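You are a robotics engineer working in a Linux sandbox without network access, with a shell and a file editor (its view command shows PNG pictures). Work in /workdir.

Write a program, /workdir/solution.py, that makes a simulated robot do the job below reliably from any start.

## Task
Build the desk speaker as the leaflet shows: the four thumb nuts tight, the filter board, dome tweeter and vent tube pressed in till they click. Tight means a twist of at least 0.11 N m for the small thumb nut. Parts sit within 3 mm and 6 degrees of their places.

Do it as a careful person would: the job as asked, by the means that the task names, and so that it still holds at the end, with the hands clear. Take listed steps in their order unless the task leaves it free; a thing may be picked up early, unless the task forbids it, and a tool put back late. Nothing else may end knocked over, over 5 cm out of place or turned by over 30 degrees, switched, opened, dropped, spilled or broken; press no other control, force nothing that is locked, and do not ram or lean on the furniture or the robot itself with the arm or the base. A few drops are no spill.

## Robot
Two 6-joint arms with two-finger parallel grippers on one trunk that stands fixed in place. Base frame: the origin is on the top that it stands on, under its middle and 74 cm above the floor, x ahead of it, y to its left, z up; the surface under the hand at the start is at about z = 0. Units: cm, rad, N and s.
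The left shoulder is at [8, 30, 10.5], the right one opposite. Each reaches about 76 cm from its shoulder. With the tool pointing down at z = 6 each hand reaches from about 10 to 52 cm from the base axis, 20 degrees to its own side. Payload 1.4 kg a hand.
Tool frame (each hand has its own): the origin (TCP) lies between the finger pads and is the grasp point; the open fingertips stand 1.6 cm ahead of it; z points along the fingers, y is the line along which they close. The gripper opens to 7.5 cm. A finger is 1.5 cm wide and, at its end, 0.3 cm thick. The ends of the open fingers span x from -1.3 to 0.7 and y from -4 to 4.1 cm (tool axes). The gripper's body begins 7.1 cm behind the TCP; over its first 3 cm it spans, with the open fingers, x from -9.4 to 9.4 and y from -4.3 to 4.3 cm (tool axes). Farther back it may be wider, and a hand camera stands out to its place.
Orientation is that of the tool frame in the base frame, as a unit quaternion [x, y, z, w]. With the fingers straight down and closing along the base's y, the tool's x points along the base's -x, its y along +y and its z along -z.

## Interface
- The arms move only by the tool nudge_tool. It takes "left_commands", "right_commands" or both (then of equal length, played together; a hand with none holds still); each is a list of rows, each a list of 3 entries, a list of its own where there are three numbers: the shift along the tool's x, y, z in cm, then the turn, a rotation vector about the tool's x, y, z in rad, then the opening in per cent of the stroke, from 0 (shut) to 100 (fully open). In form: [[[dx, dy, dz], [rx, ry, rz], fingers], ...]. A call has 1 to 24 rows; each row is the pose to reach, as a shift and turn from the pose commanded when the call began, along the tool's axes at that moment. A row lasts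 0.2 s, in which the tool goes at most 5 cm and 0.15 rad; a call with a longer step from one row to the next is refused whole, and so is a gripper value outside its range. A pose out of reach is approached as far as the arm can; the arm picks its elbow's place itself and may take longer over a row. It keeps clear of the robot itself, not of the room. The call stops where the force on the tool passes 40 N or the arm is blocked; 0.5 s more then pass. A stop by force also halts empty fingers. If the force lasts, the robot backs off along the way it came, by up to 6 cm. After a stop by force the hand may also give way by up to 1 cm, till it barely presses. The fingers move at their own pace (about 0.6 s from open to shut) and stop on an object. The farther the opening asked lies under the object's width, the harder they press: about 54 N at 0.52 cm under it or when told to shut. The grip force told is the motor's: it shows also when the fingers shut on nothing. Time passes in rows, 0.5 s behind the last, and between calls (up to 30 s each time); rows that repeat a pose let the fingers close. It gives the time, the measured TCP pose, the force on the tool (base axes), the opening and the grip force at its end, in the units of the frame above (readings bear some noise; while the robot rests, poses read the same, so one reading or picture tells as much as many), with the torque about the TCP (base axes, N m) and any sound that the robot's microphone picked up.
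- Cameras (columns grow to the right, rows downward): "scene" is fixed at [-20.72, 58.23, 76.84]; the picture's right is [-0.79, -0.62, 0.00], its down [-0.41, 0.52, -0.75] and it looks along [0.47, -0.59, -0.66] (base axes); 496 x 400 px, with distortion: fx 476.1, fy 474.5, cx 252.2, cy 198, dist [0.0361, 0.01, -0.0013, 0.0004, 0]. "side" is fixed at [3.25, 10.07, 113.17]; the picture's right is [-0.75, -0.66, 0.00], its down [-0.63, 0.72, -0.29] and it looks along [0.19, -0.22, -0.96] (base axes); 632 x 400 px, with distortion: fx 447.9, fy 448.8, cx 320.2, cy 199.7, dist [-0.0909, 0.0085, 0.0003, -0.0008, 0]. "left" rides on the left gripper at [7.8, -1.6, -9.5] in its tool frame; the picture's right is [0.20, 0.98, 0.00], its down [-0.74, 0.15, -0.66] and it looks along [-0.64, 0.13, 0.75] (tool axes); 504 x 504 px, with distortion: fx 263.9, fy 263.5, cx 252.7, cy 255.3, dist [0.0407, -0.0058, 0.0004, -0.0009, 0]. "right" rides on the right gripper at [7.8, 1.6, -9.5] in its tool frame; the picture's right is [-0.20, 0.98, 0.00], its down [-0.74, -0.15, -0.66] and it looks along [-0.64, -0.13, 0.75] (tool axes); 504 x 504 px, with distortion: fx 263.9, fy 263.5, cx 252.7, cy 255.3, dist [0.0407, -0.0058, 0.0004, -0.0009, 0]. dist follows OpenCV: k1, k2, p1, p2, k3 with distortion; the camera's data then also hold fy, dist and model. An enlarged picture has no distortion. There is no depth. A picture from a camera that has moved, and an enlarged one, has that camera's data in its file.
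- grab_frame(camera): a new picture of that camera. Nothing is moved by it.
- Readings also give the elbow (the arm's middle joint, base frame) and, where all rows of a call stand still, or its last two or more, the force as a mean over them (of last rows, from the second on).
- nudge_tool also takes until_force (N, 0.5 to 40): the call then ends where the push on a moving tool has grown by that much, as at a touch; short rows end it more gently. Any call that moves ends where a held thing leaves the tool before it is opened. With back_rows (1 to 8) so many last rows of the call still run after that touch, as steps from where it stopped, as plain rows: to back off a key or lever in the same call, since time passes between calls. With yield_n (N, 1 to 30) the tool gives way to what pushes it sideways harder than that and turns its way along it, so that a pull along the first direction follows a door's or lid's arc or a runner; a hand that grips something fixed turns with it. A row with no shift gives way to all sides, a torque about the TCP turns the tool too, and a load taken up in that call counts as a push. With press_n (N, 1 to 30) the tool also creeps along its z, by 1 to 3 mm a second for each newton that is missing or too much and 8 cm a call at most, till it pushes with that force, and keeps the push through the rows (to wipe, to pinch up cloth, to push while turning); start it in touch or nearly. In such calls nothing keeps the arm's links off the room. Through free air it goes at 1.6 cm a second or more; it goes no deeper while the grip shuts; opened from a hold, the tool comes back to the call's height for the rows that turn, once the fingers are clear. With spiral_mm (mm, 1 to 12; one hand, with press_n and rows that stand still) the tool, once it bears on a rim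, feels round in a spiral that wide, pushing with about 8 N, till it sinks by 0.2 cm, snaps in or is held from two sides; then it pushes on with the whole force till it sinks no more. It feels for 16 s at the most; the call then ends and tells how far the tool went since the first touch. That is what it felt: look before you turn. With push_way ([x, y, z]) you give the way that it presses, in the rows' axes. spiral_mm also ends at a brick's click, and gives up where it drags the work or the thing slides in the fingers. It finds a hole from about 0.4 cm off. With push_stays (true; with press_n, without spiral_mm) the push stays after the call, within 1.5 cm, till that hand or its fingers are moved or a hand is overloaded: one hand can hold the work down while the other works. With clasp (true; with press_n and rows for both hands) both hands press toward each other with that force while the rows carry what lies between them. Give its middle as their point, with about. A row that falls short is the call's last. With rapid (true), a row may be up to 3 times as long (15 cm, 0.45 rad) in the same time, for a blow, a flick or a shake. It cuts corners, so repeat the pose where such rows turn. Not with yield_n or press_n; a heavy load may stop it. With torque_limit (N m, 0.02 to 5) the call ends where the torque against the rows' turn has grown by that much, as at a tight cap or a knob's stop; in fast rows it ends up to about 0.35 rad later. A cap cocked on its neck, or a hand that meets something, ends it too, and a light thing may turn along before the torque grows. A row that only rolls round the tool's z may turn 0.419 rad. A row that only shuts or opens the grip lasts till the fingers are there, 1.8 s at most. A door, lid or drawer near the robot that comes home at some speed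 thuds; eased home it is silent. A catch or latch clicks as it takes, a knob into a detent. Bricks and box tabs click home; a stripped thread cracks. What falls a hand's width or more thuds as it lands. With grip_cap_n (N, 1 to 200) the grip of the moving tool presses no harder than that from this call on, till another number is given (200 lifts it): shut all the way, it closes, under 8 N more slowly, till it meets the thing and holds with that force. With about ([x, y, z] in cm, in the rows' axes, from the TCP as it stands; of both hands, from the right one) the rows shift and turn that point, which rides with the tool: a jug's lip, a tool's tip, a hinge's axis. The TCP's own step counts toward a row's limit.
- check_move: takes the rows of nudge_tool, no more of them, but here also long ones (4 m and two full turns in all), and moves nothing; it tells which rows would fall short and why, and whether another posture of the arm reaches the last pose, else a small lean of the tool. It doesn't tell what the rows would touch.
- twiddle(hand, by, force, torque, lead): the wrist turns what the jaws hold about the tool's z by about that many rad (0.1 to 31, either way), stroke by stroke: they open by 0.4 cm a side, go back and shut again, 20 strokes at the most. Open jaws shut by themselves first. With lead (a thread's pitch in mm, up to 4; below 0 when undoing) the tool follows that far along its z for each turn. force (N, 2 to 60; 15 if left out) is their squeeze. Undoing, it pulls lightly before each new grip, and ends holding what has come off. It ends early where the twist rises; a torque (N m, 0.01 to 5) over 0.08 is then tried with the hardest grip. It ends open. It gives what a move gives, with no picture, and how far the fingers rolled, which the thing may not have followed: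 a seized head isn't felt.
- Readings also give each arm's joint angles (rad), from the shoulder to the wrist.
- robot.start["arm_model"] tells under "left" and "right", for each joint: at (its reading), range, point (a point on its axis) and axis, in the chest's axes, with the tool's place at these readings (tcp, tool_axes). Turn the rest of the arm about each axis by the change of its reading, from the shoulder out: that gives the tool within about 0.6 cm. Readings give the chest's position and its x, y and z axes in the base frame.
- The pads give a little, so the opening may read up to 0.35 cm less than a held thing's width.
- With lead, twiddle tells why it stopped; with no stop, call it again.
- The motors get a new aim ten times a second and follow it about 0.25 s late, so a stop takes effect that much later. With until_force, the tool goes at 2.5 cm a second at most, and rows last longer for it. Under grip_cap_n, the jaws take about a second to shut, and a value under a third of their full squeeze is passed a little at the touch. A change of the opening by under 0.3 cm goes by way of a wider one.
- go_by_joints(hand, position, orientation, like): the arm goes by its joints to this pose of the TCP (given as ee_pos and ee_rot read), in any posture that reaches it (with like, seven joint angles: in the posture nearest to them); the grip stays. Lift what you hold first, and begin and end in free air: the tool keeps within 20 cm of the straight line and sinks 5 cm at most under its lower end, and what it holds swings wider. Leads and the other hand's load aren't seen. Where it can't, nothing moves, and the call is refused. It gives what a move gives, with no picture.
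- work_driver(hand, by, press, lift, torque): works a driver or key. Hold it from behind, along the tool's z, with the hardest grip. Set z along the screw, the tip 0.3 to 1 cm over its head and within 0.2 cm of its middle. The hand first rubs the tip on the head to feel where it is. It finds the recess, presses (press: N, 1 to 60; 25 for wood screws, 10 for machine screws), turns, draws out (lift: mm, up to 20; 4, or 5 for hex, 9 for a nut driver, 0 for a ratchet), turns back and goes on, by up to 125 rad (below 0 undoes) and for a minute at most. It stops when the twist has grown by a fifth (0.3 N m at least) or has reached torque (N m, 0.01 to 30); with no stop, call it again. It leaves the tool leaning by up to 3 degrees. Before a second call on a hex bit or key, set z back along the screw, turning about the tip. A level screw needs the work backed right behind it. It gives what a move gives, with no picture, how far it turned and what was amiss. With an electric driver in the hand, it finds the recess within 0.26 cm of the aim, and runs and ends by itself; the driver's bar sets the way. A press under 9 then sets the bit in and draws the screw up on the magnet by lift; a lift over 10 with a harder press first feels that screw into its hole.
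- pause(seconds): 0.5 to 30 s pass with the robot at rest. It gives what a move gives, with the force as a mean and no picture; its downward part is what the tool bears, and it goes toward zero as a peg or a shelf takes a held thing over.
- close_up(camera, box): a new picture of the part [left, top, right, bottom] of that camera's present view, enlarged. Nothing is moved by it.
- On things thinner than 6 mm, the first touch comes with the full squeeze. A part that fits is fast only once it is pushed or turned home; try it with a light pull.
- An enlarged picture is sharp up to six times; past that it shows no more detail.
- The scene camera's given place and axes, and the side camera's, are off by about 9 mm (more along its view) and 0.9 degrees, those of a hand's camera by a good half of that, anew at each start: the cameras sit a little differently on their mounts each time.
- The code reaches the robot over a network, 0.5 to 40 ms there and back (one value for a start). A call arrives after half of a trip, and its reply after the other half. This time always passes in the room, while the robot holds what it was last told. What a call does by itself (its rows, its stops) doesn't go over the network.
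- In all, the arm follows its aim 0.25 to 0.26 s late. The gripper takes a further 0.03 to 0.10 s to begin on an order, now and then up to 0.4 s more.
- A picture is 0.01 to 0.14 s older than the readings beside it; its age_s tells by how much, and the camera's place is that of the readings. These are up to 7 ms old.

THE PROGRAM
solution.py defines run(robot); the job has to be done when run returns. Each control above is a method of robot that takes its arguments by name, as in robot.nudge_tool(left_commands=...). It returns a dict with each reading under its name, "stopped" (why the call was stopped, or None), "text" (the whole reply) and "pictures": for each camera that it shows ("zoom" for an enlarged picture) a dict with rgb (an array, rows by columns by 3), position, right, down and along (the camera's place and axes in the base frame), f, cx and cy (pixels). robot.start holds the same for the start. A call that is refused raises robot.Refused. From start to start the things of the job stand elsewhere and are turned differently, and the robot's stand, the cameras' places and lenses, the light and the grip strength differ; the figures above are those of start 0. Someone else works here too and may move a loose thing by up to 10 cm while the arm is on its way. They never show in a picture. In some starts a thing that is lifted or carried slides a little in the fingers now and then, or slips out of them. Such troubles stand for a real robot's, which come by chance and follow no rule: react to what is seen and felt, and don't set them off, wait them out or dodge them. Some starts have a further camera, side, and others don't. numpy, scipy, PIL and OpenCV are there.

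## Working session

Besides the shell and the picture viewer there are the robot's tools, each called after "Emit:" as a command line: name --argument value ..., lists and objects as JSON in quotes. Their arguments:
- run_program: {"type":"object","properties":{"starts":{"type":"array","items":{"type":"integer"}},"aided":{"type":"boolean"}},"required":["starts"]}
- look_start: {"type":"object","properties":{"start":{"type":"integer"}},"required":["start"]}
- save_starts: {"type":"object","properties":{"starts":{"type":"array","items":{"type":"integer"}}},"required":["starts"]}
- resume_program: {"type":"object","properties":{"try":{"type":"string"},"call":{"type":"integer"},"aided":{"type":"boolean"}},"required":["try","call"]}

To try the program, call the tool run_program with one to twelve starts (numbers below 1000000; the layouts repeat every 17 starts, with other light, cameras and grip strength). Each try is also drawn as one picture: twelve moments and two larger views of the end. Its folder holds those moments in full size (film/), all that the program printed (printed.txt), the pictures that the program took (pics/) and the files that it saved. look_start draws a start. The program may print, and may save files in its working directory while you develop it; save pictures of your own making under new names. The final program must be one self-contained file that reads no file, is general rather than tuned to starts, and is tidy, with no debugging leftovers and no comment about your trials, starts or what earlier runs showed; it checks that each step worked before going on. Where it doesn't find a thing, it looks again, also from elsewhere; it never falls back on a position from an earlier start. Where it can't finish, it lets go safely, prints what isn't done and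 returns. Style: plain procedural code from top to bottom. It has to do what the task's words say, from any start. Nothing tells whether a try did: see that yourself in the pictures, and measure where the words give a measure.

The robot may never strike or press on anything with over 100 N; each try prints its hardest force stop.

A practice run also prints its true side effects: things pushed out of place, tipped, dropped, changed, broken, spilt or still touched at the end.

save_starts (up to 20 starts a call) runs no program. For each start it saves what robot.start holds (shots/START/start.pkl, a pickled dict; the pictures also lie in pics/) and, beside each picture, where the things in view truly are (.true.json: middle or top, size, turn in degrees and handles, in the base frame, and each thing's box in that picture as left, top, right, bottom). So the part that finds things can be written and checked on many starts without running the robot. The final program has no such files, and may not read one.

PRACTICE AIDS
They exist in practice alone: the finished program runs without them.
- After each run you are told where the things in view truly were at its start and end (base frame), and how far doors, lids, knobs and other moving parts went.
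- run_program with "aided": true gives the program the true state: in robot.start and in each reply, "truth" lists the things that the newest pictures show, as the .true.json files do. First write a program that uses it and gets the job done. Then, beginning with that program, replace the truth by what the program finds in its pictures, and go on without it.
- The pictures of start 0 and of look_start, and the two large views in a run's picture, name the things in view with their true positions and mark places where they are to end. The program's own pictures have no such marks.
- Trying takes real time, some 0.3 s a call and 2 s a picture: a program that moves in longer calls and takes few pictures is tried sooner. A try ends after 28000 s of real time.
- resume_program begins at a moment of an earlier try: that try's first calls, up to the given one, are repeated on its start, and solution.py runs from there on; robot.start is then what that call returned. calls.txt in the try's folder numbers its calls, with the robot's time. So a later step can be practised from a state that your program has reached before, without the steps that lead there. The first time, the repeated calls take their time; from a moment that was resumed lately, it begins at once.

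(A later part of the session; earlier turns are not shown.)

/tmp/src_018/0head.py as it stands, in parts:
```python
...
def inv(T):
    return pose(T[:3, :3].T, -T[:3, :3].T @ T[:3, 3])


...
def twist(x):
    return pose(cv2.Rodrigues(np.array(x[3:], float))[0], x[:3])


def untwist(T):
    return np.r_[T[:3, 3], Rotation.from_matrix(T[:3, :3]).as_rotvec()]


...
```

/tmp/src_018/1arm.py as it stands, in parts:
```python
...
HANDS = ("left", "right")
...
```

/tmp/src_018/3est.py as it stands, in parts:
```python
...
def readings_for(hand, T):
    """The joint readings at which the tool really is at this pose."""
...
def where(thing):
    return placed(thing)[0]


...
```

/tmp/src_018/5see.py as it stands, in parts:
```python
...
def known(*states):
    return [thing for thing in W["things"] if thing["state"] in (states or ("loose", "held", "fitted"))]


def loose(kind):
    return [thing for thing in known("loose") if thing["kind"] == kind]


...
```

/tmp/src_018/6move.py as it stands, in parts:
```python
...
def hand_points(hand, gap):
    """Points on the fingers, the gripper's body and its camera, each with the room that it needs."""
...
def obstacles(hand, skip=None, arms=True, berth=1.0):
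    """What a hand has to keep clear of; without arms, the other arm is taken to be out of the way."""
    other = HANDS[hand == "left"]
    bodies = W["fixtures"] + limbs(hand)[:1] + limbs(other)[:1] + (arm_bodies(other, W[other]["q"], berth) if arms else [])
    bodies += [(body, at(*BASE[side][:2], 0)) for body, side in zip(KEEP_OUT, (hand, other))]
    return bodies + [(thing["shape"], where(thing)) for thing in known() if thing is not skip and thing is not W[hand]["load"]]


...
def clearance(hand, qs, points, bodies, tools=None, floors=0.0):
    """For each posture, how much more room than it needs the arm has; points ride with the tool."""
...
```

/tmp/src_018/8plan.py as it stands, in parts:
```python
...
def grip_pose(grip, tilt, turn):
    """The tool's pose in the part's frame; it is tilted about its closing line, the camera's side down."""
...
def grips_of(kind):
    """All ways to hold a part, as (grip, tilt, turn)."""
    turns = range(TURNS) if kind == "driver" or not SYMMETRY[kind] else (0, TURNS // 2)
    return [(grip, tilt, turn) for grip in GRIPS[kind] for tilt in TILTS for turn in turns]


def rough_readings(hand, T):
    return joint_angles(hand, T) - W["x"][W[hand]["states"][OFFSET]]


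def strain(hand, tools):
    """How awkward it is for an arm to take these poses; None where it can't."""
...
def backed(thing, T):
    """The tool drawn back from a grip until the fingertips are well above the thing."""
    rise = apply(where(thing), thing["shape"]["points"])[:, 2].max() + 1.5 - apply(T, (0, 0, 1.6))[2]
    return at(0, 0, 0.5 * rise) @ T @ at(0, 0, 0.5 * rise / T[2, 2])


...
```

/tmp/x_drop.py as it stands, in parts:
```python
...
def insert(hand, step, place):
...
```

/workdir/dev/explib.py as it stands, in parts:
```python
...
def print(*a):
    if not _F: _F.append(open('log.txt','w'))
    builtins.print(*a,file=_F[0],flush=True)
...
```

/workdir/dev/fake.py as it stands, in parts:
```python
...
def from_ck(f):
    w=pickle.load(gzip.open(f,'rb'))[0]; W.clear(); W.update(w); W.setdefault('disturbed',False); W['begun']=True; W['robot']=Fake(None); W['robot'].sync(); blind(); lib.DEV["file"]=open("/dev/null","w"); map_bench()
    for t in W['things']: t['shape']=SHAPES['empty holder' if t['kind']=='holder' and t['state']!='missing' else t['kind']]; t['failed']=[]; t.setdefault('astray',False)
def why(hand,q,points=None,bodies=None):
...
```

```bash
cd /workdir; f=runs/018_start115/log.txt; a=$(grep -n "CHECKPOINT step 6" $f | cut -d: -f1); b=$(grep -n "CHECKPOINT step 7" $f | cut -d: -f1); sed -n "$a,${b}p" $f | cut -c1-260 | grep -v "fit s\| try \|bolt\|leaflet\|tile\|fit left pic[0-9]* \(cab\|hold\|nut\|driv\|baff\)" | awk 'NR<=22 || NR>=125'
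```

```text
[256] CHECKPOINT step 6 call 256 cpu 90 wall 689
[259] guard left [-6.55 -4.33  3.5 ] [ 0.61 -0.16 -0.78] fall short: row 1 (row 1: joint 6 at its end (1 is at the shoulder); short by 31.0 cm and 1.745 rad; another posture of the arm reaches the last pose)
[259] PLAN dowel ('left', 0, -39, 11, True, 2.29)
[259] explore 1.0 None
[259] explore 0.3 None
[259] travel left [ 2.28  0.69  1.42  1.37  2.18 -1.03] no route
[260] guard left [-6.55 -4.33  3.5 ] [ 0.61 -0.16 -0.78] fall short: row 1 (row 1: joint 6 at its end (1 is at the shoulder); short by 31.0 cm and 1.745 rad; another posture of the arm reaches the last pose)
[260] PLAN dowel ('left', 0, -39, 11, True, 3.69)
[260] explore 1.0 None
[260] explore 0.3 None
[260] travel left [ 2.28  0.69  1.42  1.37  2.18 -1.03] no route
[261] guard left [-6.55 -4.33  3.5 ] [ 0.61 -0.16 -0.78] fall short: row 1 (row 1: joint 6 at its end (1 is at the shoulder); short by 31.0 cm and 1.745 rad; another posture of the arm reaches the last pose)
[261] PLAN dowel ('left', 0, -39, 11, True, 5.09)
[261] explore 1.0 None
[261] explore 0.3 None
[261] travel left [ 2.28  0.69  1.42  1.37  2.18 -1.03] no route
[262] guard left [-6.55 -4.33  3.5 ] [ 0.61 -0.16 -0.78] fall short: row 1 (row 1: joint 6 at its end (1 is at the shoulder); short by 31.0 cm and 1.745 rad; another posture of the arm reaches the last pose)
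[262] PLAN dowel ('left', 0, -39, 11, True, 6.49)
[262] explore 1.0 21
[262] travel left [ 2.28  0.69  1.42  1.37  2.18 -1.03] 143
[263] nudge_tool left t=515.3 rows 17  at [29.77  7.47 40.2 ] lag [-0.09 -0.14  0.11] F [1.4, 0.3, 1.0] gap 2.35 0.1 
[264] nudge_tool left t=518.8 rows 17  at [-8.04  4.51 28.37] lag [-7.73 -5.06 -0.91] F [1.0, -0.2, -2.0] gap 2.35 0.0  left hand out of reach, approached as far as the arm can: row 15 (row 15: the arm would meet the robot's body; short by 2.9 cm and 0.052 rad
[323] travel left [-0.15  0.26  1.01  0.77  1.57 -0.01] 107
[324] nudge_tool left t=599.0 rows 20  at [-14.17  -0.11  36.94] lag [34.47 14.8   3.08] F [-0.4, -0.6, 0.8] gap 2.35 0.1  left hand out of reach, approached as far as the arm can: row 1 (row 1: the arm would meet the robot's body; short by 1.9 cm and 0.017 ra
[324] travel left [ 0.   -0.08  0.9   1.17  1.57 -0.01] 91
[325] nudge_tool left t=599.9 rows 18  at [-14.17  -0.11  36.94] lag [32.56 14.02  3.88] F [-0.6, -0.3, -0.2] gap 2.35 0.1  left hand out of reach, approached as far as the arm can: row 1 (row 1: the arm would meet the robot's body; short by 1.9 cm and 0.017 r
[325] travel left [ 0.   -0.08  0.9   1.17  1.57 -0.01] 91
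[326] nudge_tool left t=600.8 rows 18  at [-14.17  -0.11  36.94] lag [32.56 14.02  3.88] F [-0.1, 0.1, 0.0] gap 2.35 0.2  left hand out of reach, approached as far as the arm can: row 1 (row 1: the arm would meet the robot's body; short by 1.8 cm and 0.017 rad
[326] travel left [ 0.    0.1   1.03  1.02  1.57 -0.01] 87
[327] nudge_tool left t=601.6 rows 18  at [-14.17  -0.11  36.94] lag [33.98 10.24  1.57] F [-0.3, -0.2, 0.4] gap 2.35 0.0  left hand out of reach, approached as far as the arm can: row 1 (row 1: the arm would meet the robot's body; short by 2.0 cm and 0.017 ra
[327] travel left [ 0.    0.1   1.03  1.02  1.57 -0.01] 83
[328] nudge_tool left t=602.5 rows 18  at [-14.17  -0.11  36.94] lag [34.06 12.04  8.79] F [-0.4, 0.2, 0.7] gap 2.35 0.1  left hand out of reach, approached as far as the arm can: row 1 (row 1: the arm would meet the robot's body; short by 1.9 cm and 0.052 rad
[328] travel left [ 0.    0.26  1.01  0.77  1.57 -0.01] 88
[329] nudge_tool left t=603.4 rows 18  at [-14.17  -0.1   36.95] lag [35.41  7.57  9.49] F [-0.4, -0.1, 0.0] gap 2.35 0.1  left hand out of reach, approached as far as the arm can: row 1 (row 1: the arm would meet the robot's body; short by 1.9 cm and 0.052 ra
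[329] travel left [ 0.    0.26  1.01  0.77  1.57 -0.01] 104
[330] nudge_tool left t=604.3 rows 19  at [-14.17  -0.1   36.95] lag [33.26 13.7   3.07] F [0.8, -0.1, 0.0] gap 2.35 0.1  left hand out of reach, approached as far as the arm can: row 1 (row 1: the arm would meet the robot's body; short by 2.0 cm and 0.035 rad
[330] travel left [ 0.2  -0.08  0.9   1.17  1.57 -0.01] 87
[331] nudge_tool left t=605.1 rows 17  at [-14.17  -0.1   36.95] lag [30.89 12.78  3.87] F [-0.6, -0.3, 0.5] gap 2.35 0.2  left hand out of reach, approached as far as the arm can: row 1 (row 1: the arm would meet the robot's body; short by 1.9 cm and 0.017 ra
[331] travel left [ 0.2  -0.08  0.9   1.17  1.57 -0.01] 87
[332] nudge_tool left t=606.0 rows 17  at [-14.17  -0.1   36.95] lag [30.89 12.78  3.87] F [-0.6, -0.3, -0.4] gap 2.35 0.1  left hand out of reach, approached as far as the arm can: row 1 (row 1: the arm would meet the robot's body; short by 2.0 cm and 0.017 r
[332] travel left [ 0.2   0.1   1.03  1.02  1.57 -0.01] 84
[333] nudge_tool left t=606.9 rows 17  at [-14.17  -0.1   36.95] lag [31.91  8.87  1.57] F [-0.6, -0.3, 0.3] gap 2.35 0.1  left hand out of reach, approached as far as the arm can: row 1 (row 1: the arm would meet the robot's body; short by 1.9 cm and 0.017 ra
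[333] travel left [ 0.2   0.1   1.03  1.02  1.57 -0.01] 80
[334] nudge_tool left t=607.8 rows 17  at [-14.17  -0.1   36.95] lag [32.14 10.64  8.79] F [-0.2, 0.2, 0.4] gap 2.35 0.1  left hand out of reach, approached as far as the arm can: row 1 (row 1: the arm would meet the robot's body; short by 1.9 cm and 0.052 rad
[334] travel left [ 0.2   0.26  1.01  0.77  1.57 -0.01] 84
[335] nudge_tool left t=608.6 rows 17  at [-14.17  -0.1   36.95] lag [33.05  6.06  9.49] F [0.2, -0.1, 0.1] gap 2.35 0.1  left hand out of reach, approached as far as the arm can: row 1 (row 1: the arm would meet the robot's body; short by 2.1 cm and 0.052 rad
[335] travel left [ 0.2   0.26  1.01  0.77  1.57 -0.01] 100
[336] nudge_tool left t=609.5 rows 19  at [-14.17  -0.1   36.95] lag [31.53 12.38  3.07] F [0.9, -0.7, 0.5] gap 2.35 0.0  left hand out of reach, approached as far as the arm can: row 1 (row 1: the arm would meet the robot's body; short by 1.8 cm and 0.017 rad
[336] MAKEWAY left
[336] travel left [-0.7  -0.16  1.49  1.22  1.57 -0.01] 109
[337] nudge_tool left t=610.4 rows 21  at [-14.17  -0.1   36.95] lag [37.26 20.7  -4.23] F [-0.4, -0.6, -0.3] gap 2.35 0.1  left hand out of reach, approached as far as the arm can: row 1 (row 1: the arm would meet the robot's body; short by 1.9 cm and 0.017 r
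[337] travel left [-0.7  -0.16  1.49  1.22  1.57 -0.01] 109
[338] nudge_tool left t=611.4 rows 21  at [-14.17  -0.1   36.95] lag [37.26 20.7  -4.23] F [0.3, -0.5, -0.4] gap 2.35 0.0  left hand out of reach, approached as far as the arm can: row 1 (row 1: the arm would meet the robot's body; short by 1.9 cm and 0.017 ra
[338] travel left [-0.35 -0.16  1.49  1.22  1.57 -0.01] 103
[339] nudge_tool left t=612.3 rows 20  at [-14.17  -0.1   36.95] lag [35.31 17.71 -4.25] F [-1.4, -1.1, 1.0] gap 2.35 0.1  left hand out of reach, approached as far as the arm can: row 1 (row 1: the arm would meet the robot's body; short by 1.9 cm and 0.017 ra
[339] travel left [-0.35 -0.16  1.49  1.22  1.57 -0.01] 103
[340] nudge_tool left t=613.2 rows 20  at [-14.17  -0.1   36.95] lag [35.31 17.71 -4.25] F [-0.1, 0.5, 0.7] gap 2.35 0.0  left hand out of reach, approached as far as the arm can: row 1 (row 1: the arm would meet the robot's body; short by 2.0 cm and 0.017 rad
[340] travel left [ 0.   -0.16  1.49  1.22  1.57 -0.01] 97
[341] nudge_tool left t=614.1 rows 18  at [-14.17  -0.1   36.95] lag [32.87 15.11 -4.26] F [-0.6, -0.8, 0.3] gap 2.35 0.1  left hand out of reach, approached as far as the arm can: row 1 (row 1: the arm would meet the robot's body; short by 1.9 cm and 0.017 ra
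[341] travel left [ 0.   -0.16  1.49  1.22  1.57 -0.01] 97
[342] nudge_tool left t=614.9 rows 18  at [-14.17  -0.1   36.95] lag [32.87 15.11 -4.26] F [-0.1, -0.3, 0.9] gap 2.35 0.0  left hand out of reach, approached as far as the arm can: row 1 (row 1: the arm would meet the robot's body; short by 2.0 cm and 0.017 ra
[342] travel left [ 0.    0.06  1.28  1.21  1.57 -0.01] 90
[343] nudge_tool left t=615.8 rows 18  at [-14.19  -0.09  36.94] lag [33.95 12.55 -3.21] F [0.4, -0.4, 0.3] gap 2.35 0.0  left hand out of reach, approached as far as the arm can: row 1 (row 1: the arm would meet the robot's body; short by 2.0 cm and 0.017 rad
[343] travel left [ 0.    0.06  1.28  1.21  1.57 -0.01] 86
[344] nudge_tool left t=616.7 rows 18  at [-14.19  -0.09  36.94] lag [34.14 11.54  5.74] F [-0.7, -0.7, 0.0] gap 2.35 0.0  left hand out of reach, approached as far as the arm can: row 1 (row 1: the arm would meet the robot's body; short by 1.9 cm and 0.052 ra
[344] travel left [ 0.2   0.06  1.28  1.21  1.57 -0.01] 86
[345] nudge_tool left t=617.6 rows 18  at [-14.19  -0.09  36.94] lag [32.08 11.16 -3.22] F [0.0, 0.2, 0.2] gap 2.35 0.1  left hand out of reach, approached as far as the arm can: row 1 (row 1: the arm would meet the robot's body; short by 1.9 cm and 0.017 rad)
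[345] travel left [ 0.2   0.06  1.28  1.21  1.57 -0.01] 83
[346] nudge_tool left t=618.4 rows 17  at [-14.19  -0.09  36.94] lag [32.18 10.15  5.73] F [-0.4, -0.5, 0.0] gap 2.35 0.1  left hand out of reach, approached as far as the arm can: row 1 (row 1: the arm would meet the robot's body; short by 1.9 cm and 0.052 ra
[346] travel left [ 0.5   0.06  1.28  1.21  1.57 -0.01] 81
[347] nudge_tool left t=619.3 rows 17  at [-14.19  -0.1   36.94] lag [29.03  9.45 -3.23] F [-0.8, -0.6, -0.4] gap 2.35 0.0  left hand out of reach, approached as far as the arm can: row 1 (row 1: the arm would meet the robot's body; short by 1.8 cm and 0.017 r
[347] travel left [ 0.5   0.06  1.28  1.21  1.57 -0.01] 77
[348] nudge_tool left t=620.2 rows 16  at [-14.19  -0.1   36.94] lag [29.01  8.44  5.71] F [0.0, -0.4, -0.2] gap 2.35 0.0  left hand out of reach, approached as far as the arm can: row 1 (row 1: the arm would meet the robot's body; short by 1.9 cm and 0.052 ra
[348] travel left [-0.6  -0.08  0.9   1.17  1.57 -0.01] 102
[349] nudge_tool left t=621.1 rows 20  at [-14.19  -0.1   36.94] lag [36.74 18.59  3.87] F [-0.6, 0.3, -0.3] gap 2.35 0.0  left hand out of reach, approached as far as the arm can: row 1 (row 1: the arm would meet the robot's body; short by 2.0 cm and 0.017 ra
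[349] travel left [-0.6  -0.08  0.9   1.17  1.57 -0.01] 102
[350] nudge_tool left t=622.0 rows 20  at [-14.17  -0.09  36.96] lag [36.73 18.59  3.86] F [-0.2, -0.6, 0.7] gap 2.35 0.1  left hand out of reach, approached as far as the arm can: row 1 (row 1: the arm would meet the robot's body; short by 1.9 cm and 0.017 ra
[350] travel left [-0.6   0.1   1.03  1.02  1.57 -0.01] 98
[351] nudge_tool left t=622.9 rows 20  at [-14.17  -0.09  36.96] lag [39.23 15.43  1.55] F [0.0, 0.3, 0.7] gap 2.35 0.0  left hand out of reach, approached as far as the arm can: row 1 (row 1: the arm would meet the robot's body; short by 2.0 cm and 0.017 rad)
[351] travel left [-0.6   0.1   1.03  1.02  1.57 -0.01] 94
[352] nudge_tool left t=623.8 rows 20  at [-14.17  -0.09  36.96] lag [38.81 17.24  8.79] F [-1.5, -1.0, 0.0] gap 2.35 0.0  left hand out of reach, approached as far as the arm can: row 1 (row 1: the arm would meet the robot's body; short by 1.8 cm and 0.052 ra
[352] travel left [-0.6   0.26  1.01  0.77  1.57 -0.01] 99
[353] nudge_tool left t=624.7 rows 20  at [-14.17  -0.09  36.96] lag [41.41 13.38  9.49] F [-0.5, -1.2, 0.3] gap 2.35 0.2  left hand out of reach, approached as far as the arm can: row 1 (row 1: the arm would meet the robot's body; short by 2.0 cm and 0.052 ra
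[353] travel left [-0.6   0.26  1.01  0.77  1.57 -0.01] 99
[354] nudge_tool left t=625.6 rows 20  at [-14.17  -0.09  36.96] lag [41.41 13.38  9.49] F [0.2, -1.0, 1.1] gap 2.35 0.1  left hand out of reach, approached as far as the arm can: row 1 (row 1: the arm would meet the robot's body; short by 2.1 cm and 0.052 rad
[354] travel left [-0.3  -0.08  0.9   1.17  1.57 -0.01] 96
[355] nudge_tool left t=626.4 rows 19  at [-14.17  -0.09  36.96] lag [34.82 16.14  3.86] F [-0.9, -0.3, 0.4] gap 2.35 0.0  left hand out of reach, approached as far as the arm can: row 1 (row 1: the arm would meet the robot's body; short by 2.0 cm and 0.017 ra
[355] travel left [-0.3  -0.08  0.9   1.17  1.57 -0.01] 96
[356] nudge_tool left t=627.3 rows 19  at [-14.17  -0.09  36.96] lag [34.82 16.14  3.86] F [-1.2, -0.2, 0.3] gap 2.35 0.0  left hand out of reach, approached as far as the arm can: row 1 (row 1: the arm would meet the robot's body; short by 1.8 cm and 0.017 ra
[356] travel left [-0.3   0.1   1.03  1.02  1.57 -0.01] 93
[357] nudge_tool left t=628.2 rows 19  at [-14.17  -0.09  36.96] lag [36.8  12.63  1.55] F [-0.9, -0.9, 0.0] gap 2.35 0.1  left hand out of reach, approached as far as the arm can: row 1 (row 1: the arm would meet the robot's body; short by 2.0 cm and 0.017 ra
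[357] travel left [-0.3   0.1   1.03  1.02  1.57 -0.01] 89
[358] nudge_tool left t=629.2 rows 19  at [-14.17  -0.09  36.96] lag [36.64 14.45  8.78] F [-0.8, -0.6, 0.3] gap 2.35 0.0  left hand out of reach, approached as far as the arm can: row 1 (row 1: the arm would meet the robot's body; short by 2.0 cm and 0.052 ra
[358] travel left [-0.3   0.26  1.01  0.77  1.57 -0.01] 93
[359] nudge_tool left t=630.1 rows 19  at [-14.17  -0.09  36.96] lag [38.64 10.25  9.49] F [-0.9, -0.3, 0.7] gap 2.35 0.0  left hand out of reach, approached as far as the arm can: row 1 (row 1: the arm would meet the robot's body; short by 1.8 cm and 0.052 ra
[359] travel left [-0.3   0.26  1.01  0.77  1.57 -0.01] 109
[360] nudge_tool left t=631.0 rows 20  at [-14.17  -0.09  36.96] lag [35.59 15.97  3.06] F [-0.2, -0.2, 0.2] gap 2.35 0.0  left hand out of reach, approached as far as the arm can: row 1 (row 1: the arm would meet the robot's body; short by 2.0 cm and 0.035 ra
[360] travel left [-0.15 -0.08  0.9   1.17  1.57 -0.01] 94
[361] nudge_tool left t=631.9 rows 18  at [-14.17  -0.08  36.96] lag [33.73 15.02  3.86] F [-0.7, -0.4, 0.3] gap 2.35 0.2  left hand out of reach, approached as far as the arm can: row 1 (row 1: the arm would meet the robot's body; short by 2.0 cm and 0.017 ra
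[361] travel left [-0.15 -0.08  0.9   1.17  1.57 -0.01] 94
[362] nudge_tool left t=632.8 rows 18  at [-14.17  -0.08  36.97] lag [33.73 15.02  3.85] F [0.3, -1.1, 0.7] gap 2.35 0.0  left hand out of reach, approached as far as the arm can: row 1 (row 1: the arm would meet the robot's body; short by 1.9 cm and 0.017 rad
[362] travel left [-0.15  0.1   1.03  1.02  1.57 -0.01] 90
[363] nudge_tool left t=633.7 rows 18  at [-14.17  -0.08  36.97] lag [35.44 11.36  1.55] F [-0.8, 0.7, 0.3] gap 2.35 0.0  left hand out of reach, approached as far as the arm can: row 1 (row 1: the arm would meet the robot's body; short by 1.8 cm and 0.017 rad
[363] travel left [-0.15  0.1   1.03  1.02  1.57 -0.01] 86
[364] nudge_tool left t=634.6 rows 19  at [-14.17  -0.08  36.97] lag [35.39 13.19  8.77] F [0.1, -1.0, -0.2] gap 2.35 0.1  left hand out of reach, approached as far as the arm can: row 1 (row 1: the arm would meet the robot's body; short by 1.9 cm and 0.052 ra
< truncated lines 106-248 >
...body; short by 1.6 cm and 0.035 r
[430] guard left [-6.52 -4.39  3.5 ] [ 0.61 -0.16 -0.78] would fall short: row 1 (row 1: the arm would meet the robot's body; short by 24.2 cm and 0.646 rad; another posture of the arm reaches the last pose)
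[430] PLAN dowel ('left', 0, -39, 11, True, 12.1)
[430] travel left [ 2.28  0.68  1.42  1.36  2.18 -1.03] 20
[431] nudge_tool left t=705.0 rows 8  at [-14.85  -3.8   26.31] lag [  7.1   -0.52 -20.65] F [1.3, 1.1, -1.3] gap 2.35 0.1  left hand out of reach, approached as far as the arm can: row 1 (row 1: the arm would meet the robot's body; short by 1.5 cm and 0.052 r
[431] travel left [ 2.28  0.68  1.42  1.36  2.18 -1.03] 20
[432] nudge_tool left t=705.8 rows 8  at [-14.85  -3.81  26.3 ] lag [  7.1   -0.52 -20.64] F [0.7, 0.7, -0.8] gap 2.35 0.0  left hand out of reach, approached as far as the arm can: row 1 (row 1: the arm would meet the robot's body; short by 1.6 cm and 0.052 r
[433] guard left [-6.52 -4.39  3.5 ] [ 0.61 -0.16 -0.78] would fall short: row 1 (row 1: the arm would meet the robot's body; short by 24.2 cm and 0.646 rad; another posture of the arm reaches the last pose)
[433] PLAN dowel ('left', 0, -39, 11, True, 13.5)
[433] travel left [ 2.28  0.68  1.42  1.36  2.18 -1.03] 20
[434] nudge_tool left t=707.6 rows 8  at [-14.85  -3.81  26.3 ] lag [  7.1   -0.51 -20.64] F [0.2, -0.7, -0.3] gap 2.35 0.1  left hand out of reach, approached as far as the arm can: row 1 (row 1: the arm would meet the robot's body; short by 1.7 cm and 0.052 
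[434] travel left [ 2.28  0.68  1.42  1.36  2.18 -1.03] 20
[435] nudge_tool left t=708.4 rows 8  at [-14.84  -3.82  26.3 ] lag [  7.09  -0.51 -20.64] F [0.5, 0.5, -0.8] gap 2.35 0.1  left hand out of reach, approached as far as the arm can: row 1 (row 1: the arm would meet the robot's body; short by 1.6 cm and 0.052 r
[436] guard left [-6.52 -4.39  3.5 ] [ 0.61 -0.16 -0.78] would fall short: row 1 (row 1: the arm would meet the robot's body; short by 24.2 cm and 0.646 rad; another posture of the arm reaches the last pose)
[436] PLAN dowel ('left', 0, -39, 11, True, 14.9)
[436] travel left [ 2.28  0.68  1.42  1.36  2.18 -1.03] 20
[437] nudge_tool left t=710.3 rows 8  at [-14.84  -3.82  26.3 ] lag [  7.09  -0.51 -20.64] F [0.7, 1.2, -0.4] gap 2.35 0.1  left hand out of reach, approached as far as the arm can: row 1 (row 1: the arm would meet the robot's body; short by 1.6 cm and 0.052 r
[437] travel left [ 2.28  0.68  1.42  1.36  2.18 -1.03] 20
[438] nudge_tool left t=711.1 rows 8  at [-14.84  -3.82  26.3 ] lag [  7.09  -0.5  -20.64] F [0.1, 0.5, -0.3] gap 2.35 0.0  left hand out of reach, approached as far as the arm can: row 1 (row 1: the arm would meet the robot's body; short by 1.7 cm and 0.052 r
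[448] travel left [ 2.11 -0.04  1.48  1.3   1.57 -0.01] 34
[449] nudge_tool left t=726.0 rows 15  at [-11.28  -1.29  23.39] lag [ 1.46  5.68 -1.98] F [-0.8, -0.5, 2.0] gap 2.35 0.0  left hand out of reach, approached as far as the arm can: row 7 (row 7: the arm would meet the robot's body; short by 1.1 cm and 0.122 ra
[449] travel left [ 2.11 -0.04  1.48  1.3   1.57 -0.01] 23
[450] nudge_tool left t=726.8 rows 10  at [-11.2   -1.34  23.29] lag [ 1.39  5.74 -1.87] F [-1.4, -0.6, 1.0] gap 2.35 0.1  left hand out of reach, approached as far as the arm can: row 1 (row 1: the arm would meet the robot's body; short by 0.3 cm and 0.052 ra
[450] travel left [ 2.11  0.    1.71  1.38  1.57 -0.01] 26
[451] nudge_tool left t=727.5 rows 10  at [-11.2   -1.34  23.29] lag [ 4.43 10.88 -8.82] F [-1.1, -1.0, 0.4] gap 2.35 0.0  left hand out of reach, approached as far as the arm can: row 1 (row 1: the arm would meet the robot's body; short by 1.0 cm and 0.052 ra
[451] travel left [ 2.11  0.    1.71  1.38  1.57 -0.01] 26
[452] nudge_tool left t=728.3 rows 10  at [-11.2   -1.34  23.29] lag [ 4.43 10.88 -8.82] F [-1.6, -0.7, 0.8] gap 2.35 0.1  left hand out of reach, approached as far as the arm can: row 1 (row 1: the arm would meet the robot's body; short by 0.9 cm and 0.052 ra
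[452] travel left [ 2.11  0.13  1.25  1.27  1.57 -0.01] 18
[453] nudge_tool left t=729.1 rows 10  at [-11.2   -1.34  23.29] lag [-1.67  0.58  0.12] F [-1.0, 0.0, 0.4] gap 2.35 0.1  left hand out of reach, approached as far as the arm can: row 1 (row 1: the arm would meet the robot's body; short by 0.1 cm and 0.052 rad
[453] travel left [ 2.11  0.13  1.25  1.27  1.57 -0.01] 18
[454] nudge_tool left t=729.8 rows 10  at [-11.19  -1.34  23.3 ] lag [-1.68  0.58  0.11] F [-0.8, -0.1, 0.8] gap 2.35 0.1  left hand out of reach, approached as far as the arm can: row 1 (row 1: the arm would meet the robot's body; short by 0.2 cm and 0.052 ra
[454] travel left [ 0.91 -0.04  1.48  1.3   1.57 -0.01] 79
[455] nudge_tool left t=730.7 rows 14  at [-11.19  -1.34  23.3 ] lag [20.73 15.99  4.1 ] F [-1.0, -0.2, 0.9] gap 2.35 0.0  left hand out of reach, approached as far as the arm can: row 1 (row 1: the arm would meet the robot's body; short by 2.0 cm and 0.035 ra
[455] travel left [ 0.91 -0.04  1.48  1.3   1.57 -0.01] 79
[456] nudge_tool left t=731.6 rows 14  at [-11.19  -1.34  23.3 ] lag [20.73 15.99  4.1 ] F [-1.1, -1.8, 0.0] gap 2.35 0.0  left hand out of reach, approached as far as the arm can: row 1 (row 1: the arm would meet the robot's body; short by 1.9 cm and 0.035 ra
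[456] travel left [ 2.11  0.47  0.94  1.18  1.57 -0.01] 27
[457] nudge_tool left t=732.8 rows 10  at [-12.33  -2.56  22.44] lag [-5.62 -6.85 -2.05] F [1.0, 2.2, -0.6] gap 2.35 0.1  left hand out of reach, approached as far as the arm can: row 3 (row 3: the arm would meet the robot's body; short by 0.8 cm and 0.07 rad)
[457] travel left [ 2.11  0.47  0.94  1.18  1.57 -0.01] 23
[458] nudge_tool left t=733.6 rows 9  at [-12.33  -2.56  22.45] lag [-5.62 -6.85 -2.06] F [0.5, 1.4, -2.3] gap 2.35 0.0  left hand out of reach, approached as far as the arm can: row 1 (row 1: the arm would meet the robot's body; short by 0.6 cm and 0.052 rad)
[464] guard left [-6.52 -4.39  3.5 ] [ 0.61 -0.16 -0.78]  would fall short: row 1 (row 1: the arm would meet the robot's body; short by 19.5 cm and 1.03 rad; another posture of the arm reaches the last pose)
[464] PLAN dowel ('left', 0, -39, 11, True, 16.3)
[464] explore 1.0 4
[464] travel left [ 2.28  0.68  1.43  1.36  2.18 -1.03] 35
[465] nudge_tool left t=743.5 rows 13  at [-9.81 -2.56 10.98] lag [ 2.37 -1.71 -5.26] F [-0.3, 0.8, 1.2] gap 2.35 0.0  left hand out of reach, approached as far as the arm can: row 10 (row 10: the arm would meet the robot's body; short by 0.4 cm and 0.017 rad)
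[465] explore 2.0 5
[465] travel left [ 2.28  0.68  1.43  1.36  2.18 -1.03] 46
[466] nudge_tool left t=746.4 rows 11  at [-9.47 -0.51  7.96] lag [ 2.08 -3.72 -2.2 ] F [1.9, 1.6, 1.1] gap 2.35 0.1  left hand out of reach, approached as far as the arm can: row 10 (row 10: the arm would meet the robot's body; short by 3.4 cm and 0.105 rad)
[467] guard left [-6.52 -4.39  3.5 ] [ 0.61 -0.16 -0.78] d would fall short: row 1 (row 1: the arm would meet the robot's body; short by 6.4 cm and 0.14 rad; another posture of the arm reaches the last pose)
[467] PLAN dowel ('left', 0, -39, 11, True, 17.7)
[467] travel left [ 2.29  0.68  1.43  1.36  2.18 -1.04] 12
[468] nudge_tool left t=748.0 rows 4  at [-9.47 -0.51  7.97] lag [ 1.98 -3.7  -2.21] F [1.5, 1.1, -0.3] gap 2.35 0.1  left hand out of reach, approached as far as the arm can: row 1 (row 1: the arm would meet the robot's body; short by 0.7 cm and 0.017 rad)
[468] explore 2.0 4
[468] travel left [ 2.29  0.68  1.43  1.36  2.18 -1.04] 30
[469] nudge_tool left t=751.4 rows 13  at [-8.03 -4.07  5.99] lag [ 0.53 -0.05 -0.27] F [-0.5, 0.3, 1.4] gap 2.35 0.1 
[469] sag [-0.24  0.1  -0.53 -0.01 -0.    0.01]
[470] fit left pic128 dowel loose share 0.41 col 0.87 blur 21.6 d [ 0.3   0.02 -0.17] [0. 0. 0.]
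[471] nudge_tool left t=752.8 rows 11  at [-6.58 -4.23  4.42] lag [ 0.26 -0.17 -0.55] F [-0.6, 0.7, 0.8] gap 2.35 0.1  left hand out of reach, approached as far as the arm can: row 3 (row 3: the arm would meet the robot's body; short by 0.5 cm and 0.0 rad)
[472] fit left pic129 dowel loose share 0.20 col 0.75 blur 22.9 d [-0.05 -0.01 -0.04] [ 0.   0.2 -0. ]
[473] nudge_tool left t=754.0 rows 9  at [-6.52 -4.33  4.15] lag [ 0.19 -0.07 -0.67] F [-0.1, -0.2, 1.3] gap 2.35 0.1  left hand out of reach, approached as far as the arm can: row 1 (row 1: the arm would meet the robot's body; short by 0.7 cm and 0.0 rad)
[473] settle [ 0.21 -0.06 -0.66] [-0.36  0.06  0.45]
[474] nudge_tool left t=754.9 rows 9  at [-6.51 -4.31  4.  ] lag [ 0.24 -0.1  -0.52] F [-3.3, -3.5, -0.8] gap 2.35 0.0  left hand out of reach, approached as far as the arm can: row 1 (row 1: the arm would meet the robot's body; short by 0.6 cm and 0.017 rad)
[474] settle [ 0.19 -0.08 -0.52] [-0.13 -0.22 -0.03]
[475] nudge_tool left t=755.6 rows 9  at [-6.41 -4.27  3.93] lag [ 0.05 -0.11 -0.44] F [-2.0, -0.7, 0.7] gap 2.35 0.1  left hand out of reach, approached as far as the arm can: row 1 (row 1: the arm would meet the robot's body; short by 0.6 cm and 0.0 rad)
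[475] settle [ 0.1  -0.13 -0.44] [-0.33 -0.15 -0.03]
[476] nudge_tool left t=756.7 rows 2  at [-6.42 -4.29  3.91] lag [0.   0.03 0.02] F [-1.6, -1.3, 0.7] gap 0.63 57.5 
[477] nudge_tool left t=757.5 rows 4  at [-6.4  -4.27  3.93] lag [0.05 0.02 3.98] F [-0.4, 0.6, -0.2] gap 0.63 58.2  left hand out of reach, approached as far as the arm can: row 1 (row 1: the arm would meet the robot's body; short by 0.8 cm and 0.0 rad)
[478] fit left pic130 dowel held share 0.23 col 0.80 blur 11.9 d [-0.09 -0.04 -0.05] [-0.1  0.5 -0.4]
[478] fit left pic130 dowel held share 0.19 col 0.78 blur 41.9 d [-0.12  0.03  0.34] [ 0.4  0.8 -0.1]
[478] explore 1.0 None
[478] explore 0.3 None
[478] travel left [-0.39  0.43  1.57  1.25  0.9   1.39] no route
[479] fit left pic131 dowel held share 0.27 col 0.78 blur 12.3 d [-0.09 -0.04 -0.02] [-0.1  0.4 -0.3]
[479] fit left pic131 dowel held share 0.18 col 0.52 blur 42.0 d [-0.71  0.1  -0.  ] [ 2.7 12.7 -0.3]
[479] explore 1.0 None
[479] explore 0.3 24
[479] travel left [ 1.65 -0.19  2.49  0.69  2.24 -1.82] 143
[480] nudge_tool left t=794.4 rows 17  at [-6.36 -4.34  3.99] lag [-1.6   5.94 23.77] F [0.1, 0.2, 0.4] gap 0.63 58.2  left hand out of reach, approached as far as the arm can: row 1 (row 1: the arm would meet the robot's body; short by 1.2 cm and 0.052 rad)
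[480] explore 2.0 16
[480] travel left [ 1.65 -0.19  2.49  0.69  2.24 -1.82] 136
[481] nudge_tool left t=806.6 rows 18  at [-26.21  -0.99  19.51] lag [-0.26  0.05 -0.01] F [3.6, -0.3, -1.4] gap 0.63 58.0 
[482] nudge_tool left t=810.8 rows 18  at [-3.69  5.3  21.48] lag [ 0.32  0.11 -0.06] F [-2.8, -0.7, 1.9] gap 0.63 57.5 
[483] nudge_tool left t=814.9 rows 18  at [17.17  6.01  7.12] lag [-0.03  0.23 -0.24] F [-1.3, -1.3, 0.4] gap 0.63 58.0 
[484] fit left pic132 dowel held share 0.34 col 0.77 blur 12.7 d [-0.12 -0.04 -0.  ] [-0.1  1.  -0.3]
[484] fit left pic132 dowel held share 0.44 col 0.72 blur 42.1 d [-0.24 -0.08 -0.44] [ 0.1  3.6 -0.6]
[484] SLID dowel [-0.14 -0.11 -0.51 -0.01  0.03 -0.01] share 0.46
[485] nudge_tool left t=818.4 rows 10  at [17.26  6.25  4.98] lag [-0.05  0.07  0.02] F [0.6, -2.2, -0.8] gap 0.63 57.9 
[486] nudge_tool left t=819.8 rows 4  at [17.22  6.26  4.28] lag [-0.09  0.04 -0.27] F [-0.3, -1.6, 0.2] gap 0.63 57.6 
[487] nudge_tool left t=820.5 rows 1  at [17.28  6.33  4.32] lag [-0.1  -0.1  -0.03] F [0.2, 0.9, -3.2] gap 0.63 58.3 
[488] nudge_tool left t=821.7 rows 2  at [17.24  6.3   4.32] lag [-0.03 -0.06 -0.04] F [0.7, -0.2, -0.5] gap 2.01 0.1 
[489] nudge_tool left t=823.0 rows 4  at [17.3   6.37  8.27] lag [-0.12 -0.09  0.07] F [-1.5, -2.4, -1.3] gap 2.01 0.0 
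[489] PLAN dowel ('left', 0, 8, 20, True, 5.36)
[489] travel left [1.09 0.06 2.   0.95 1.57 0.03] 46
[490] nudge_tool left t=828.4 rows 23  at [18.11  6.21  6.32] lag [-0.15  0.05 -0.27] F [-0.7, -1.4, 1.6] gap 2.43 0.1 
[491] fit left pic133 dowel loose share 0.73 col 0.93 blur 17.8 d [ 0.03  0.08 -0.06] [-0.1  0.1 -0. ]
[492] nudge_tool left t=831.1 rows 10  at [18.15  6.17  4.16] lag [-0.07  0.03 -0.09] F [-0.6, -0.3, -0.2] gap 2.43 0.1 
[493] fit left pic134 dowel loose share 0.66 col 0.94 blur 4.6 d [-0.04 -0.   -0.01] [-0.1 -0.1 -0. ]
[494] nudge_tool left t=833.7 rows 9  at [18.08  6.25  3.65] lag [ 0.02 -0.03  0.02] F [1.0, -1.2, 0.5] gap 2.43 0.0 
[494] settle [-0.02 -0.06  0.02] [ 0.01 -0.02  0.01]
[495] nudge_tool left t=834.9 rows 2  at [18.06  6.25  3.66] lag [ 0.03 -0.01 -0.01] F [0.0, -0.2, 0.5] gap 0.64 58.0 
[496] nudge_tool left t=836.4 rows 5  at [17.96  6.27  7.43] lag [ 0.11 -0.02  0.25] F [0.3, 0.8, -1.1] gap 0.64 57.7 
[497] fit left pic135 dowel held share 0.70 col 0.82 blur 8.2 d [0.   0.01 0.03] [-0.3 -0.3 -0. ]
[497] fit left pic135 dowel held share 0.24 col 0.60 blur 28.1 d [ 0.04 -0.04 -1.38] [-2.5 -2.1 -0.1]
[497] travel left [ 0.01  0.48  1.25  1.3   1.57 -0.01] 49
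[498] nudge_tool left t=840.5 rows 15  at [43.21 29.73 12.21] lag [ 0.05  0.28 -0.31] F [-1.5, -0.2, -0.3] gap 0.64 58.0 
[500] fit left pic137 dowel held share 0.52 col 0.70 blur 2.9 d [ 0.01 -0.01 -0.02] [0.1 0.1 0. ]
[500] fit left pic137 dowel held share 0.00 col 0.00 blur 28.5 d [0. 0. 0.] [0. 0. 0.]
[501] nudge_tool left t=843.6 rows 9  at [43.2  30.17 11.28] lag [ 0.01 -0.03  0.1 ] F [-1.9, -0.2, -0.8] gap 0.64 57.8 
[502] fit left pic138 dowel held share 0.41 col 0.68 blur 2.1 d [-0.01 -0.   -0.02] [0.3 0.3 0. ]
[502] fit left pic138 dowel held share 0.00 col 0.00 blur 21.4 d [0. 0. 0.] [0. 0. 0.]
[503] nudge_tool left t=847.0 rows 9  at [43.19 30.1  11.19] lag [ 0.02  0.09 -0.05] F [-2.7, -0.3, -0.2] gap 0.64 57.9 
[503] settle [ 0.01  0.02 -0.1 ] [-0.09  0.18  0.08]
[504] nudge_tool left t=849.3 rows 9  at [43.26 30.16 11.06] lag [-0.05 -0.06  0.02] F [-0.6, 0.6, 0.0] gap 0.64 58.0 
[504] settle [-0.05 -0.05  0.04] [0.05 0.06 0.04]
[505] nudge_tool left t=851.7 rows 9  at [43.16 30.07 11.2 ] lag [ 0.06  0.11 -0.12] F [-0.5, 0.1, -0.7] gap 0.64 58.4 
[505] settle [ 0.06  0.05 -0.11] [ 0.03 -0.24 -0.03]
[506] nudge_tool left t=853.2 rows 5  at [43.28 30.16 10.17] lag [-0.08 -0.08 -0.18] F [0.2, -0.6, 0.1] gap 0.64 57.9 
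[506] ENTER dowel 0 [ 0.08 -0.02 -0.62] [ 0.17 -0.15  0.08]
[507] nudge_tool left t=854.9 rows 5 {'until_force': 6} at [43.25 30.18  9.02] lag [-0.05 -0.07 -1.18] F [-1.6, -0.4, -0.1] gap 0.64 58.1 stopped in row 5 (left hand): the force on the tool changed by
[507] PUSH dowel [0.09 0.   0.02] [ 0.13 -0.2   0.11]
[508] nudge_tool left t=856.0 rows 2  at [43.32 30.12  9.06] lag [-0.12 -0.04 -0.03] F [-1.1, -0.5, -0.5] gap 2.07 0.1 
[509] nudge_tool left t=857.2 rows 3  at [43.38 30.06 11.99] lag [-0.06  0.11  0.05] F [4.0, 0.9, 0.5] gap 2.07 0.0 
[510] fit left pic139 dowel loose share 0.60 col 0.97 blur 7.9 d [-0.   -0.03 -0.03] [ 0.5  0.4 -0. ]
[510] PLACED dowel True [-0.   -0.02 -0.01] [ 0.48  0.42 -0.  ] False TRUE in cabinet [10.3  5.8  6.9] foot [5.4, 8.4] yaw 89 tilt 0 cabinet [33.5, 24.1, 3.6] 0.0
[510] CHECKPOINT step 7 call 510 cpu 305 wall 1644
```

```bash
cd /workdir; cat > /tmp/t10.py <<'E'
import sys; sys.path.insert(0,'/workdir/dev')
from fake import *
from_ck('/workdir/runs/018_start115/ck6.pkl')
for t in known('loose'): print(t['kind'],where(t)[:3,3],end='; ')
print()
nut=loose('dowel')[0]; start=where(nut); import collections
for opening in (2.4,):
 for hand in HANDS:
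    bodies=obstacles(hand,nut,arms=False); c=collections.Counter(); best=[]
    for way in grips_of('dowel'):
        G=grip_pose(*way)
        if (start@G)[2,2]>-0.3: continue
        low,high=start@G,backed(nut,start@G)
        if strain(hand,[low,high]) is None: continue
        tools=[low @ twist(untwist(inv(low) @ high) * share) for share in (0, 0.25, 0.6, 1)]
        qs=[rough_readings(hand,T) for T in tools]
        cl=clearance(hand,qs,hand_points(hand,opening),bodies,tools)
        best.append((float(cl.min().round(2)),round(np.degrees(way[1])),way[2],qs[cl.argmin()],why(hand,readings_for(hand,tools[cl.argmin()]),hand_points(hand,opening),bodies)))
    best.sort(key=lambda b:-b[0]); print(hand,len(best))
    for b in best[:9]: print(b)
E
python3 /tmp/t10.py; grep -h "^\[[0-9]*\] guard" runs/01[78]_start*/log.txt | cut -d' ' -f2- | sed 's/ (1 is at the shoulder)//; s/another posture of the arm reaches the last pose/OTHERPOST/' | sort -u | cut -c1-210 | awk 'NR%2==0' | head -30
```

```text
cabinet [33.13 24.26 -0.03]; baffle [ 73.5  -17.66   1.19]; holder [24.28 -4.82  0.02]; driver [55.4  15.65  0.16]; tweeter [70.18 -5.27 -0.05]; tube [ 20.13 -18.95   0.03]; nut [30.84 -7.22 -0.03]; nut [30.22  3.31 -0.04]; nut [ -1.37 -25.58   0.  ]; nut [10.62  8.97 -0.  ]; dowel [-5.8  -4.53 -0.  ]; 
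left 201
(0.03, -39, 11, array([ 2.28,  0.72,  1.49,  1.27,  2.18, -1.04]), [(0.0, 'tool', 0, array([-3., -1., 18.])), (1.9, 'tool', 'floor', array([-5., -3.,  2.]))])
(-0.13, 48, 22, array([2.19, 0.43, 1.74, 1.07, 2.41, 1.69]), [(-0.1, 'tool', 0, array([-4., -2., 10.])), (0.8, 'tool', 'floor', array([-17.,   2.,   2.]))])
(-0.16, 44, 23, array([2.14, 0.56, 1.53, 1.34, 2.3 , 1.97]), [(-0.2, 'tool', 0, array([-4., -2., 10.])), (1.7, 'tool', 'floor', array([-19.,  -1.,   3.]))])
(-0.3, -32, 9, array([ 2.27,  0.33,  2.  ,  0.75,  2.13, -1.69]), [(-0.3, 'tool', 0, array([-2., -2., 18.])), (1.9, 'tool', 'floor', array([-5., -3.,  2.]))])
(-0.4, 44, 22, array([2.15, 0.41, 1.75, 1.04, 2.34, 1.64]), [(-0.4, 'tool', 0, array([-3., -1., 15.])), (1.7, 'tool', 'floor', array([-17.,   2.,   3.]))])
(-0.44, -24, 9, array([ 2.21,  0.31,  1.96,  0.81,  1.99, -1.75]), [(-0.4, 'tool', 0, array([-4., -1.,  9.])), (1.9, 'tool', 'floor', array([-5., -3.,  2.]))])
(-0.47, -16, 10, array([ 2.15,  0.4 ,  1.77,  0.99,  1.85, -1.52]), [(-0.5, 'tool', 0, array([-3., -2., 17.])), (1.9, 'tool', 'floor', array([-5., -3.,  2.]))])
(-0.52, 48, 21, array([2.18, 0.27, 1.98, 0.71, 2.4 , 1.3 ]), [(-0.5, 'tool', 0, array([-4., -2., 10.])), (0.8, 'tool', 'floor', array([-15.,   5.,   2.]))])
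(-0.55, 40, 23, array([2.11, 0.53, 1.56, 1.29, 2.24, 1.92]), [(-0.5, 'tool', 0, array([-3., -1., 15.])), (1.9, 'tool', 'floor', array([-6., -3.,  2.]))])
right 214
(1.93, -39, 14, array([ 2.49,  0.39,  2.03,  1.03,  2.15, -1.08]), [(1.9, 'tool', 'floor', array([-7., -3.,  2.])), (2.0, 'tool', 0, array([-6., -3.,  3.]))])
(1.93, -39, 15, array([ 2.53,  0.23,  2.24,  0.82,  2.2 , -1.35]), [(1.9, 'tool', 'floor', array([-7., -4.,  2.])), (2.0, 'tool', 0, array([-4., -3., 18.]))])
(1.75, 44, 2, array([2.31, 0.21, 2.04, 1.11, 2.27, 1.87]), [(1.7, 'tool', 'floor', array([-17., -11.,   3.])), (1.8, 'tool', 0, array([-6., -3., 12.]))])
(1.75, 44, 3, array([2.32, 0.06, 2.21, 0.85, 2.3 , 1.53]), [(1.7, 'tool', 'floor', array([-15., -14.,   3.])), (1.9, 'tool', 0, array([-4., -5., 12.]))])
(1.62, -39, 16, array([ 2.54,  0.04,  2.46,  0.58,  2.21, -1.67]), [(1.6, 'tool', 0, array([-4., -5.,  3.])), (1.9, 'tool', 'floor', array([-7., -4.,  2.]))])
(1.6, -39, 13, array([ 2.43,  0.53,  1.83,  1.21,  2.07, -0.85]), [(1.6, 'tool', 0, array([-5., -3.,  3.])), (1.9, 'tool', 'floor', array([-6., -3.,  2.]))])
(1.41, 44, 4, array([ 2.3 , -0.1 ,  2.37,  0.59,  2.26,  1.15]), [(1.4, 'tool', 0, array([-3., -6., 10.])), (1.7, 'tool', 'floor', array([-12., -16.,   3.]))])
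(1.34, 40, 3, array([2.27, 0.04, 2.2 , 0.84, 2.23, 1.47]), [(1.3, 'tool', 0, array([-4., -5., 12.])), (1.9, 'tool', 'floor', array([-7., -4.,  2.]))])
(1.33, 40, 2, array([2.27, 0.17, 2.05, 1.07, 2.21, 1.81]), [(1.3, 'tool', 0, array([-6., -3., 10.])), (1.9, 'tool', 'floor', array([-7., -3.,  2.]))])
guard left [  2.37 -15.96   2.35] [-0.27 -0.07 -0.96]  would fall short: row 1 (row 1: the arm would meet the robot's body; short by 1.5 cm and 0.105 rad; no clear posture reaches the last pose from here)
guard left [  2.46 -15.84   2.32] [-0.35 -0.2  -0.91]  would fall short: row 1 (row 1: the arm would meet the robot's body; short by 1.0 cm and 0.087 rad; no clear posture reaches the last pose from here)
guard left [  2.51 -16.02   2.33] [-0.41 -0.   -0.91]  would fall short: row 1 (row 1: the arm would meet the robot's body; short by 2.7 cm and 0.175 rad; no clear posture reaches the last pose from here)
guard left [  6.35 -10.14   2.3 ] [-0. -0. -1.] every row is in reach
guard left [ 1.88 -8.84  2.35] [-0.24  0.14 -0.96] .2 cm and 0.244 rad; no clear posture reaches the last pose from here; it does with the tool turned by [-0.209, 0.122, 0.087] rad about the base axes)
guard left [ 1.9  -8.78  2.35] [-0.27  0.07 -0.96] 1.5 cm and 0.227 rad; no clear posture reaches the last pose from here; it does with the tool turned by [-0.244, 0.07, 0.087] rad about the base axes)
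guard left [ 14.54 -21.57   2.37] [-0.17 -0.62 -0.77] every row is in reach
guard left [ 14.66 -21.7    2.4 ] [-0.29 -0.51 -0.81] every row is in reach
guard left [ 14.73 -21.83   2.42] [-0.38 -0.38 -0.85] every row is in reach
guard left [ 14.8  -21.76   2.28] [-0.38 -0.38 -0.85] every row is in reach
guard left [ 14.86 -21.9    2.4 ] [-0.51 -0.29 -0.81] every row is in reach
guard left [ 2.04 -8.81  2.32] [-0.39  0.11 -0.91]  fall short: row 1 (row 1: joint 4 at its end; short by 43.2 cm and 0.89 rad; OTHERPOST)
guard left [ 5.03 -4.61  3.65] [-0.28  0.   -0.96] y 2.2 cm and 0.035 rad; no clear posture reaches the last pose from here; it does with the tool turned by [-0.244, 0.0, 0.07] rad about the base axes)
guard left [ 5.06 -4.4   3.79] [-0.28  0.   -0.96]  would fall short: row 1 (row 1: the arm would meet the robot's body; short by 0.4 cm and 0.559 rad; no clear posture reaches the last pose from here)
guard left [ 5.15 -4.56  3.78] [-0.39 -0.1  -0.91] nd would fall short: row 1 (row 1: the arm would meet the robot's body; short by 1.5 cm and 0.0 rad; no clear posture reaches the last pose from here)
guard left [ 5.18 -4.3   3.76] [-0.4  -0.1  -0.91]  fall short: row 1 (row 1: joint 6 at its end; short by 2.1 cm and 2.793 rad; no clear posture reaches the last pose from here)
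guard left [ 5.36 -4.51  3.73] [-0.51 -0.13 -0.85] d would fall short: row 1 (row 1: the arm would meet the robot's body; short by 1.3 cm and 0.07 rad; no clear posture reaches the last pose from here)
guard left [ 5.38 -4.66  3.73] [-0.53  0.   -0.85] y 1.4 cm and 0.175 rad; no clear posture reaches the last pose from here; it does with the tool turned by [-0.227, 0.0, 0.14] rad about the base axes)
guard left [ 5.43 -4.65  3.69] [-0.27  0.   -0.96]  would fall short: row 1 (row 1: the arm would meet the robot's body; short by 0.5 cm and 0.593 rad; no clear posture reaches the last pose from here)
guard left [ 5.46 -4.27  3.65] [-0.54 -0.31 -0.78]  would fall short: row 1 (row 1: the arm would meet the robot's body; short by 1.3 cm and 0.192 rad; no clear posture reaches the last pose from here)
guard left [ 5.54 -4.5   3.63] [-0.35 -0.2  -0.91]  fall short: row 1 (row 1: joint 6 at its end; short by 2.1 cm and 2.566 rad; no clear posture reaches the last pose from here)
guard left [ 5.55 -4.42  3.62] [-0.39 -0.11 -0.91] nd would fall short: row 1 (row 1: the arm would meet the robot's body; short by 1.9 cm and 0.0 rad; no clear posture reaches the last pose from here)
guard left [ 5.57 -4.52  3.62] [-0.41 -0.   -0.91]  would fall short: row 1 (row 1: the arm would meet the robot's body; short by 1.9 cm and 0.209 rad; no clear posture reaches the last pose from here)
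guard left [ 5.6  -4.67  3.65] [-0.28 -0.   -0.96] every row is in reach
guard left [ 5.69 -4.74  3.64] [-0.27  0.   -0.96] 7 cm and 0.349 rad; no clear posture reaches the last pose from here; it does with the tool turned by [0.349, -0.384, -0.105] rad about the base axes)
guard left [ 5.76 -4.37  3.57] [-0.51 -0.14 -0.85]  would fall short: row 1 (row 1: the arm would meet the robot's body; short by 1.8 cm and 0.105 rad; no clear posture reaches the last pose from here)
guard left [ 5.76 -4.81  3.61] [-0.51  0.14 -0.85] .2 cm and 0.192 rad; no clear posture reaches the last pose from here; it does with the tool turned by [-0.07, -0.244, 0.017] rad about the base axes)
guard left [ 5.78 -4.52  3.57] [-0.53 -0.   -0.85] y 1.9 cm and 0.209 rad; no clear posture reaches the last pose from here; it does with the tool turned by [-0.209, 0.0, 0.14] rad about the base axes)
guard left [ 5.82 -4.63  3.63] [-0.41  0.   -0.91] d would fall short: row 1 (row 1: the arm would meet the robot's body; short by 1.1 cm and 0.14 rad; no clear posture reaches the last pose from here)
guard left [ 5.86 -4.14  3.49] [-0.54 -0.31 -0.78]  would fall short: row 1 (row 1: the arm would meet the robot's body; short by 1.7 cm and 0.244 rad; no clear posture reaches the last pose from here)
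```

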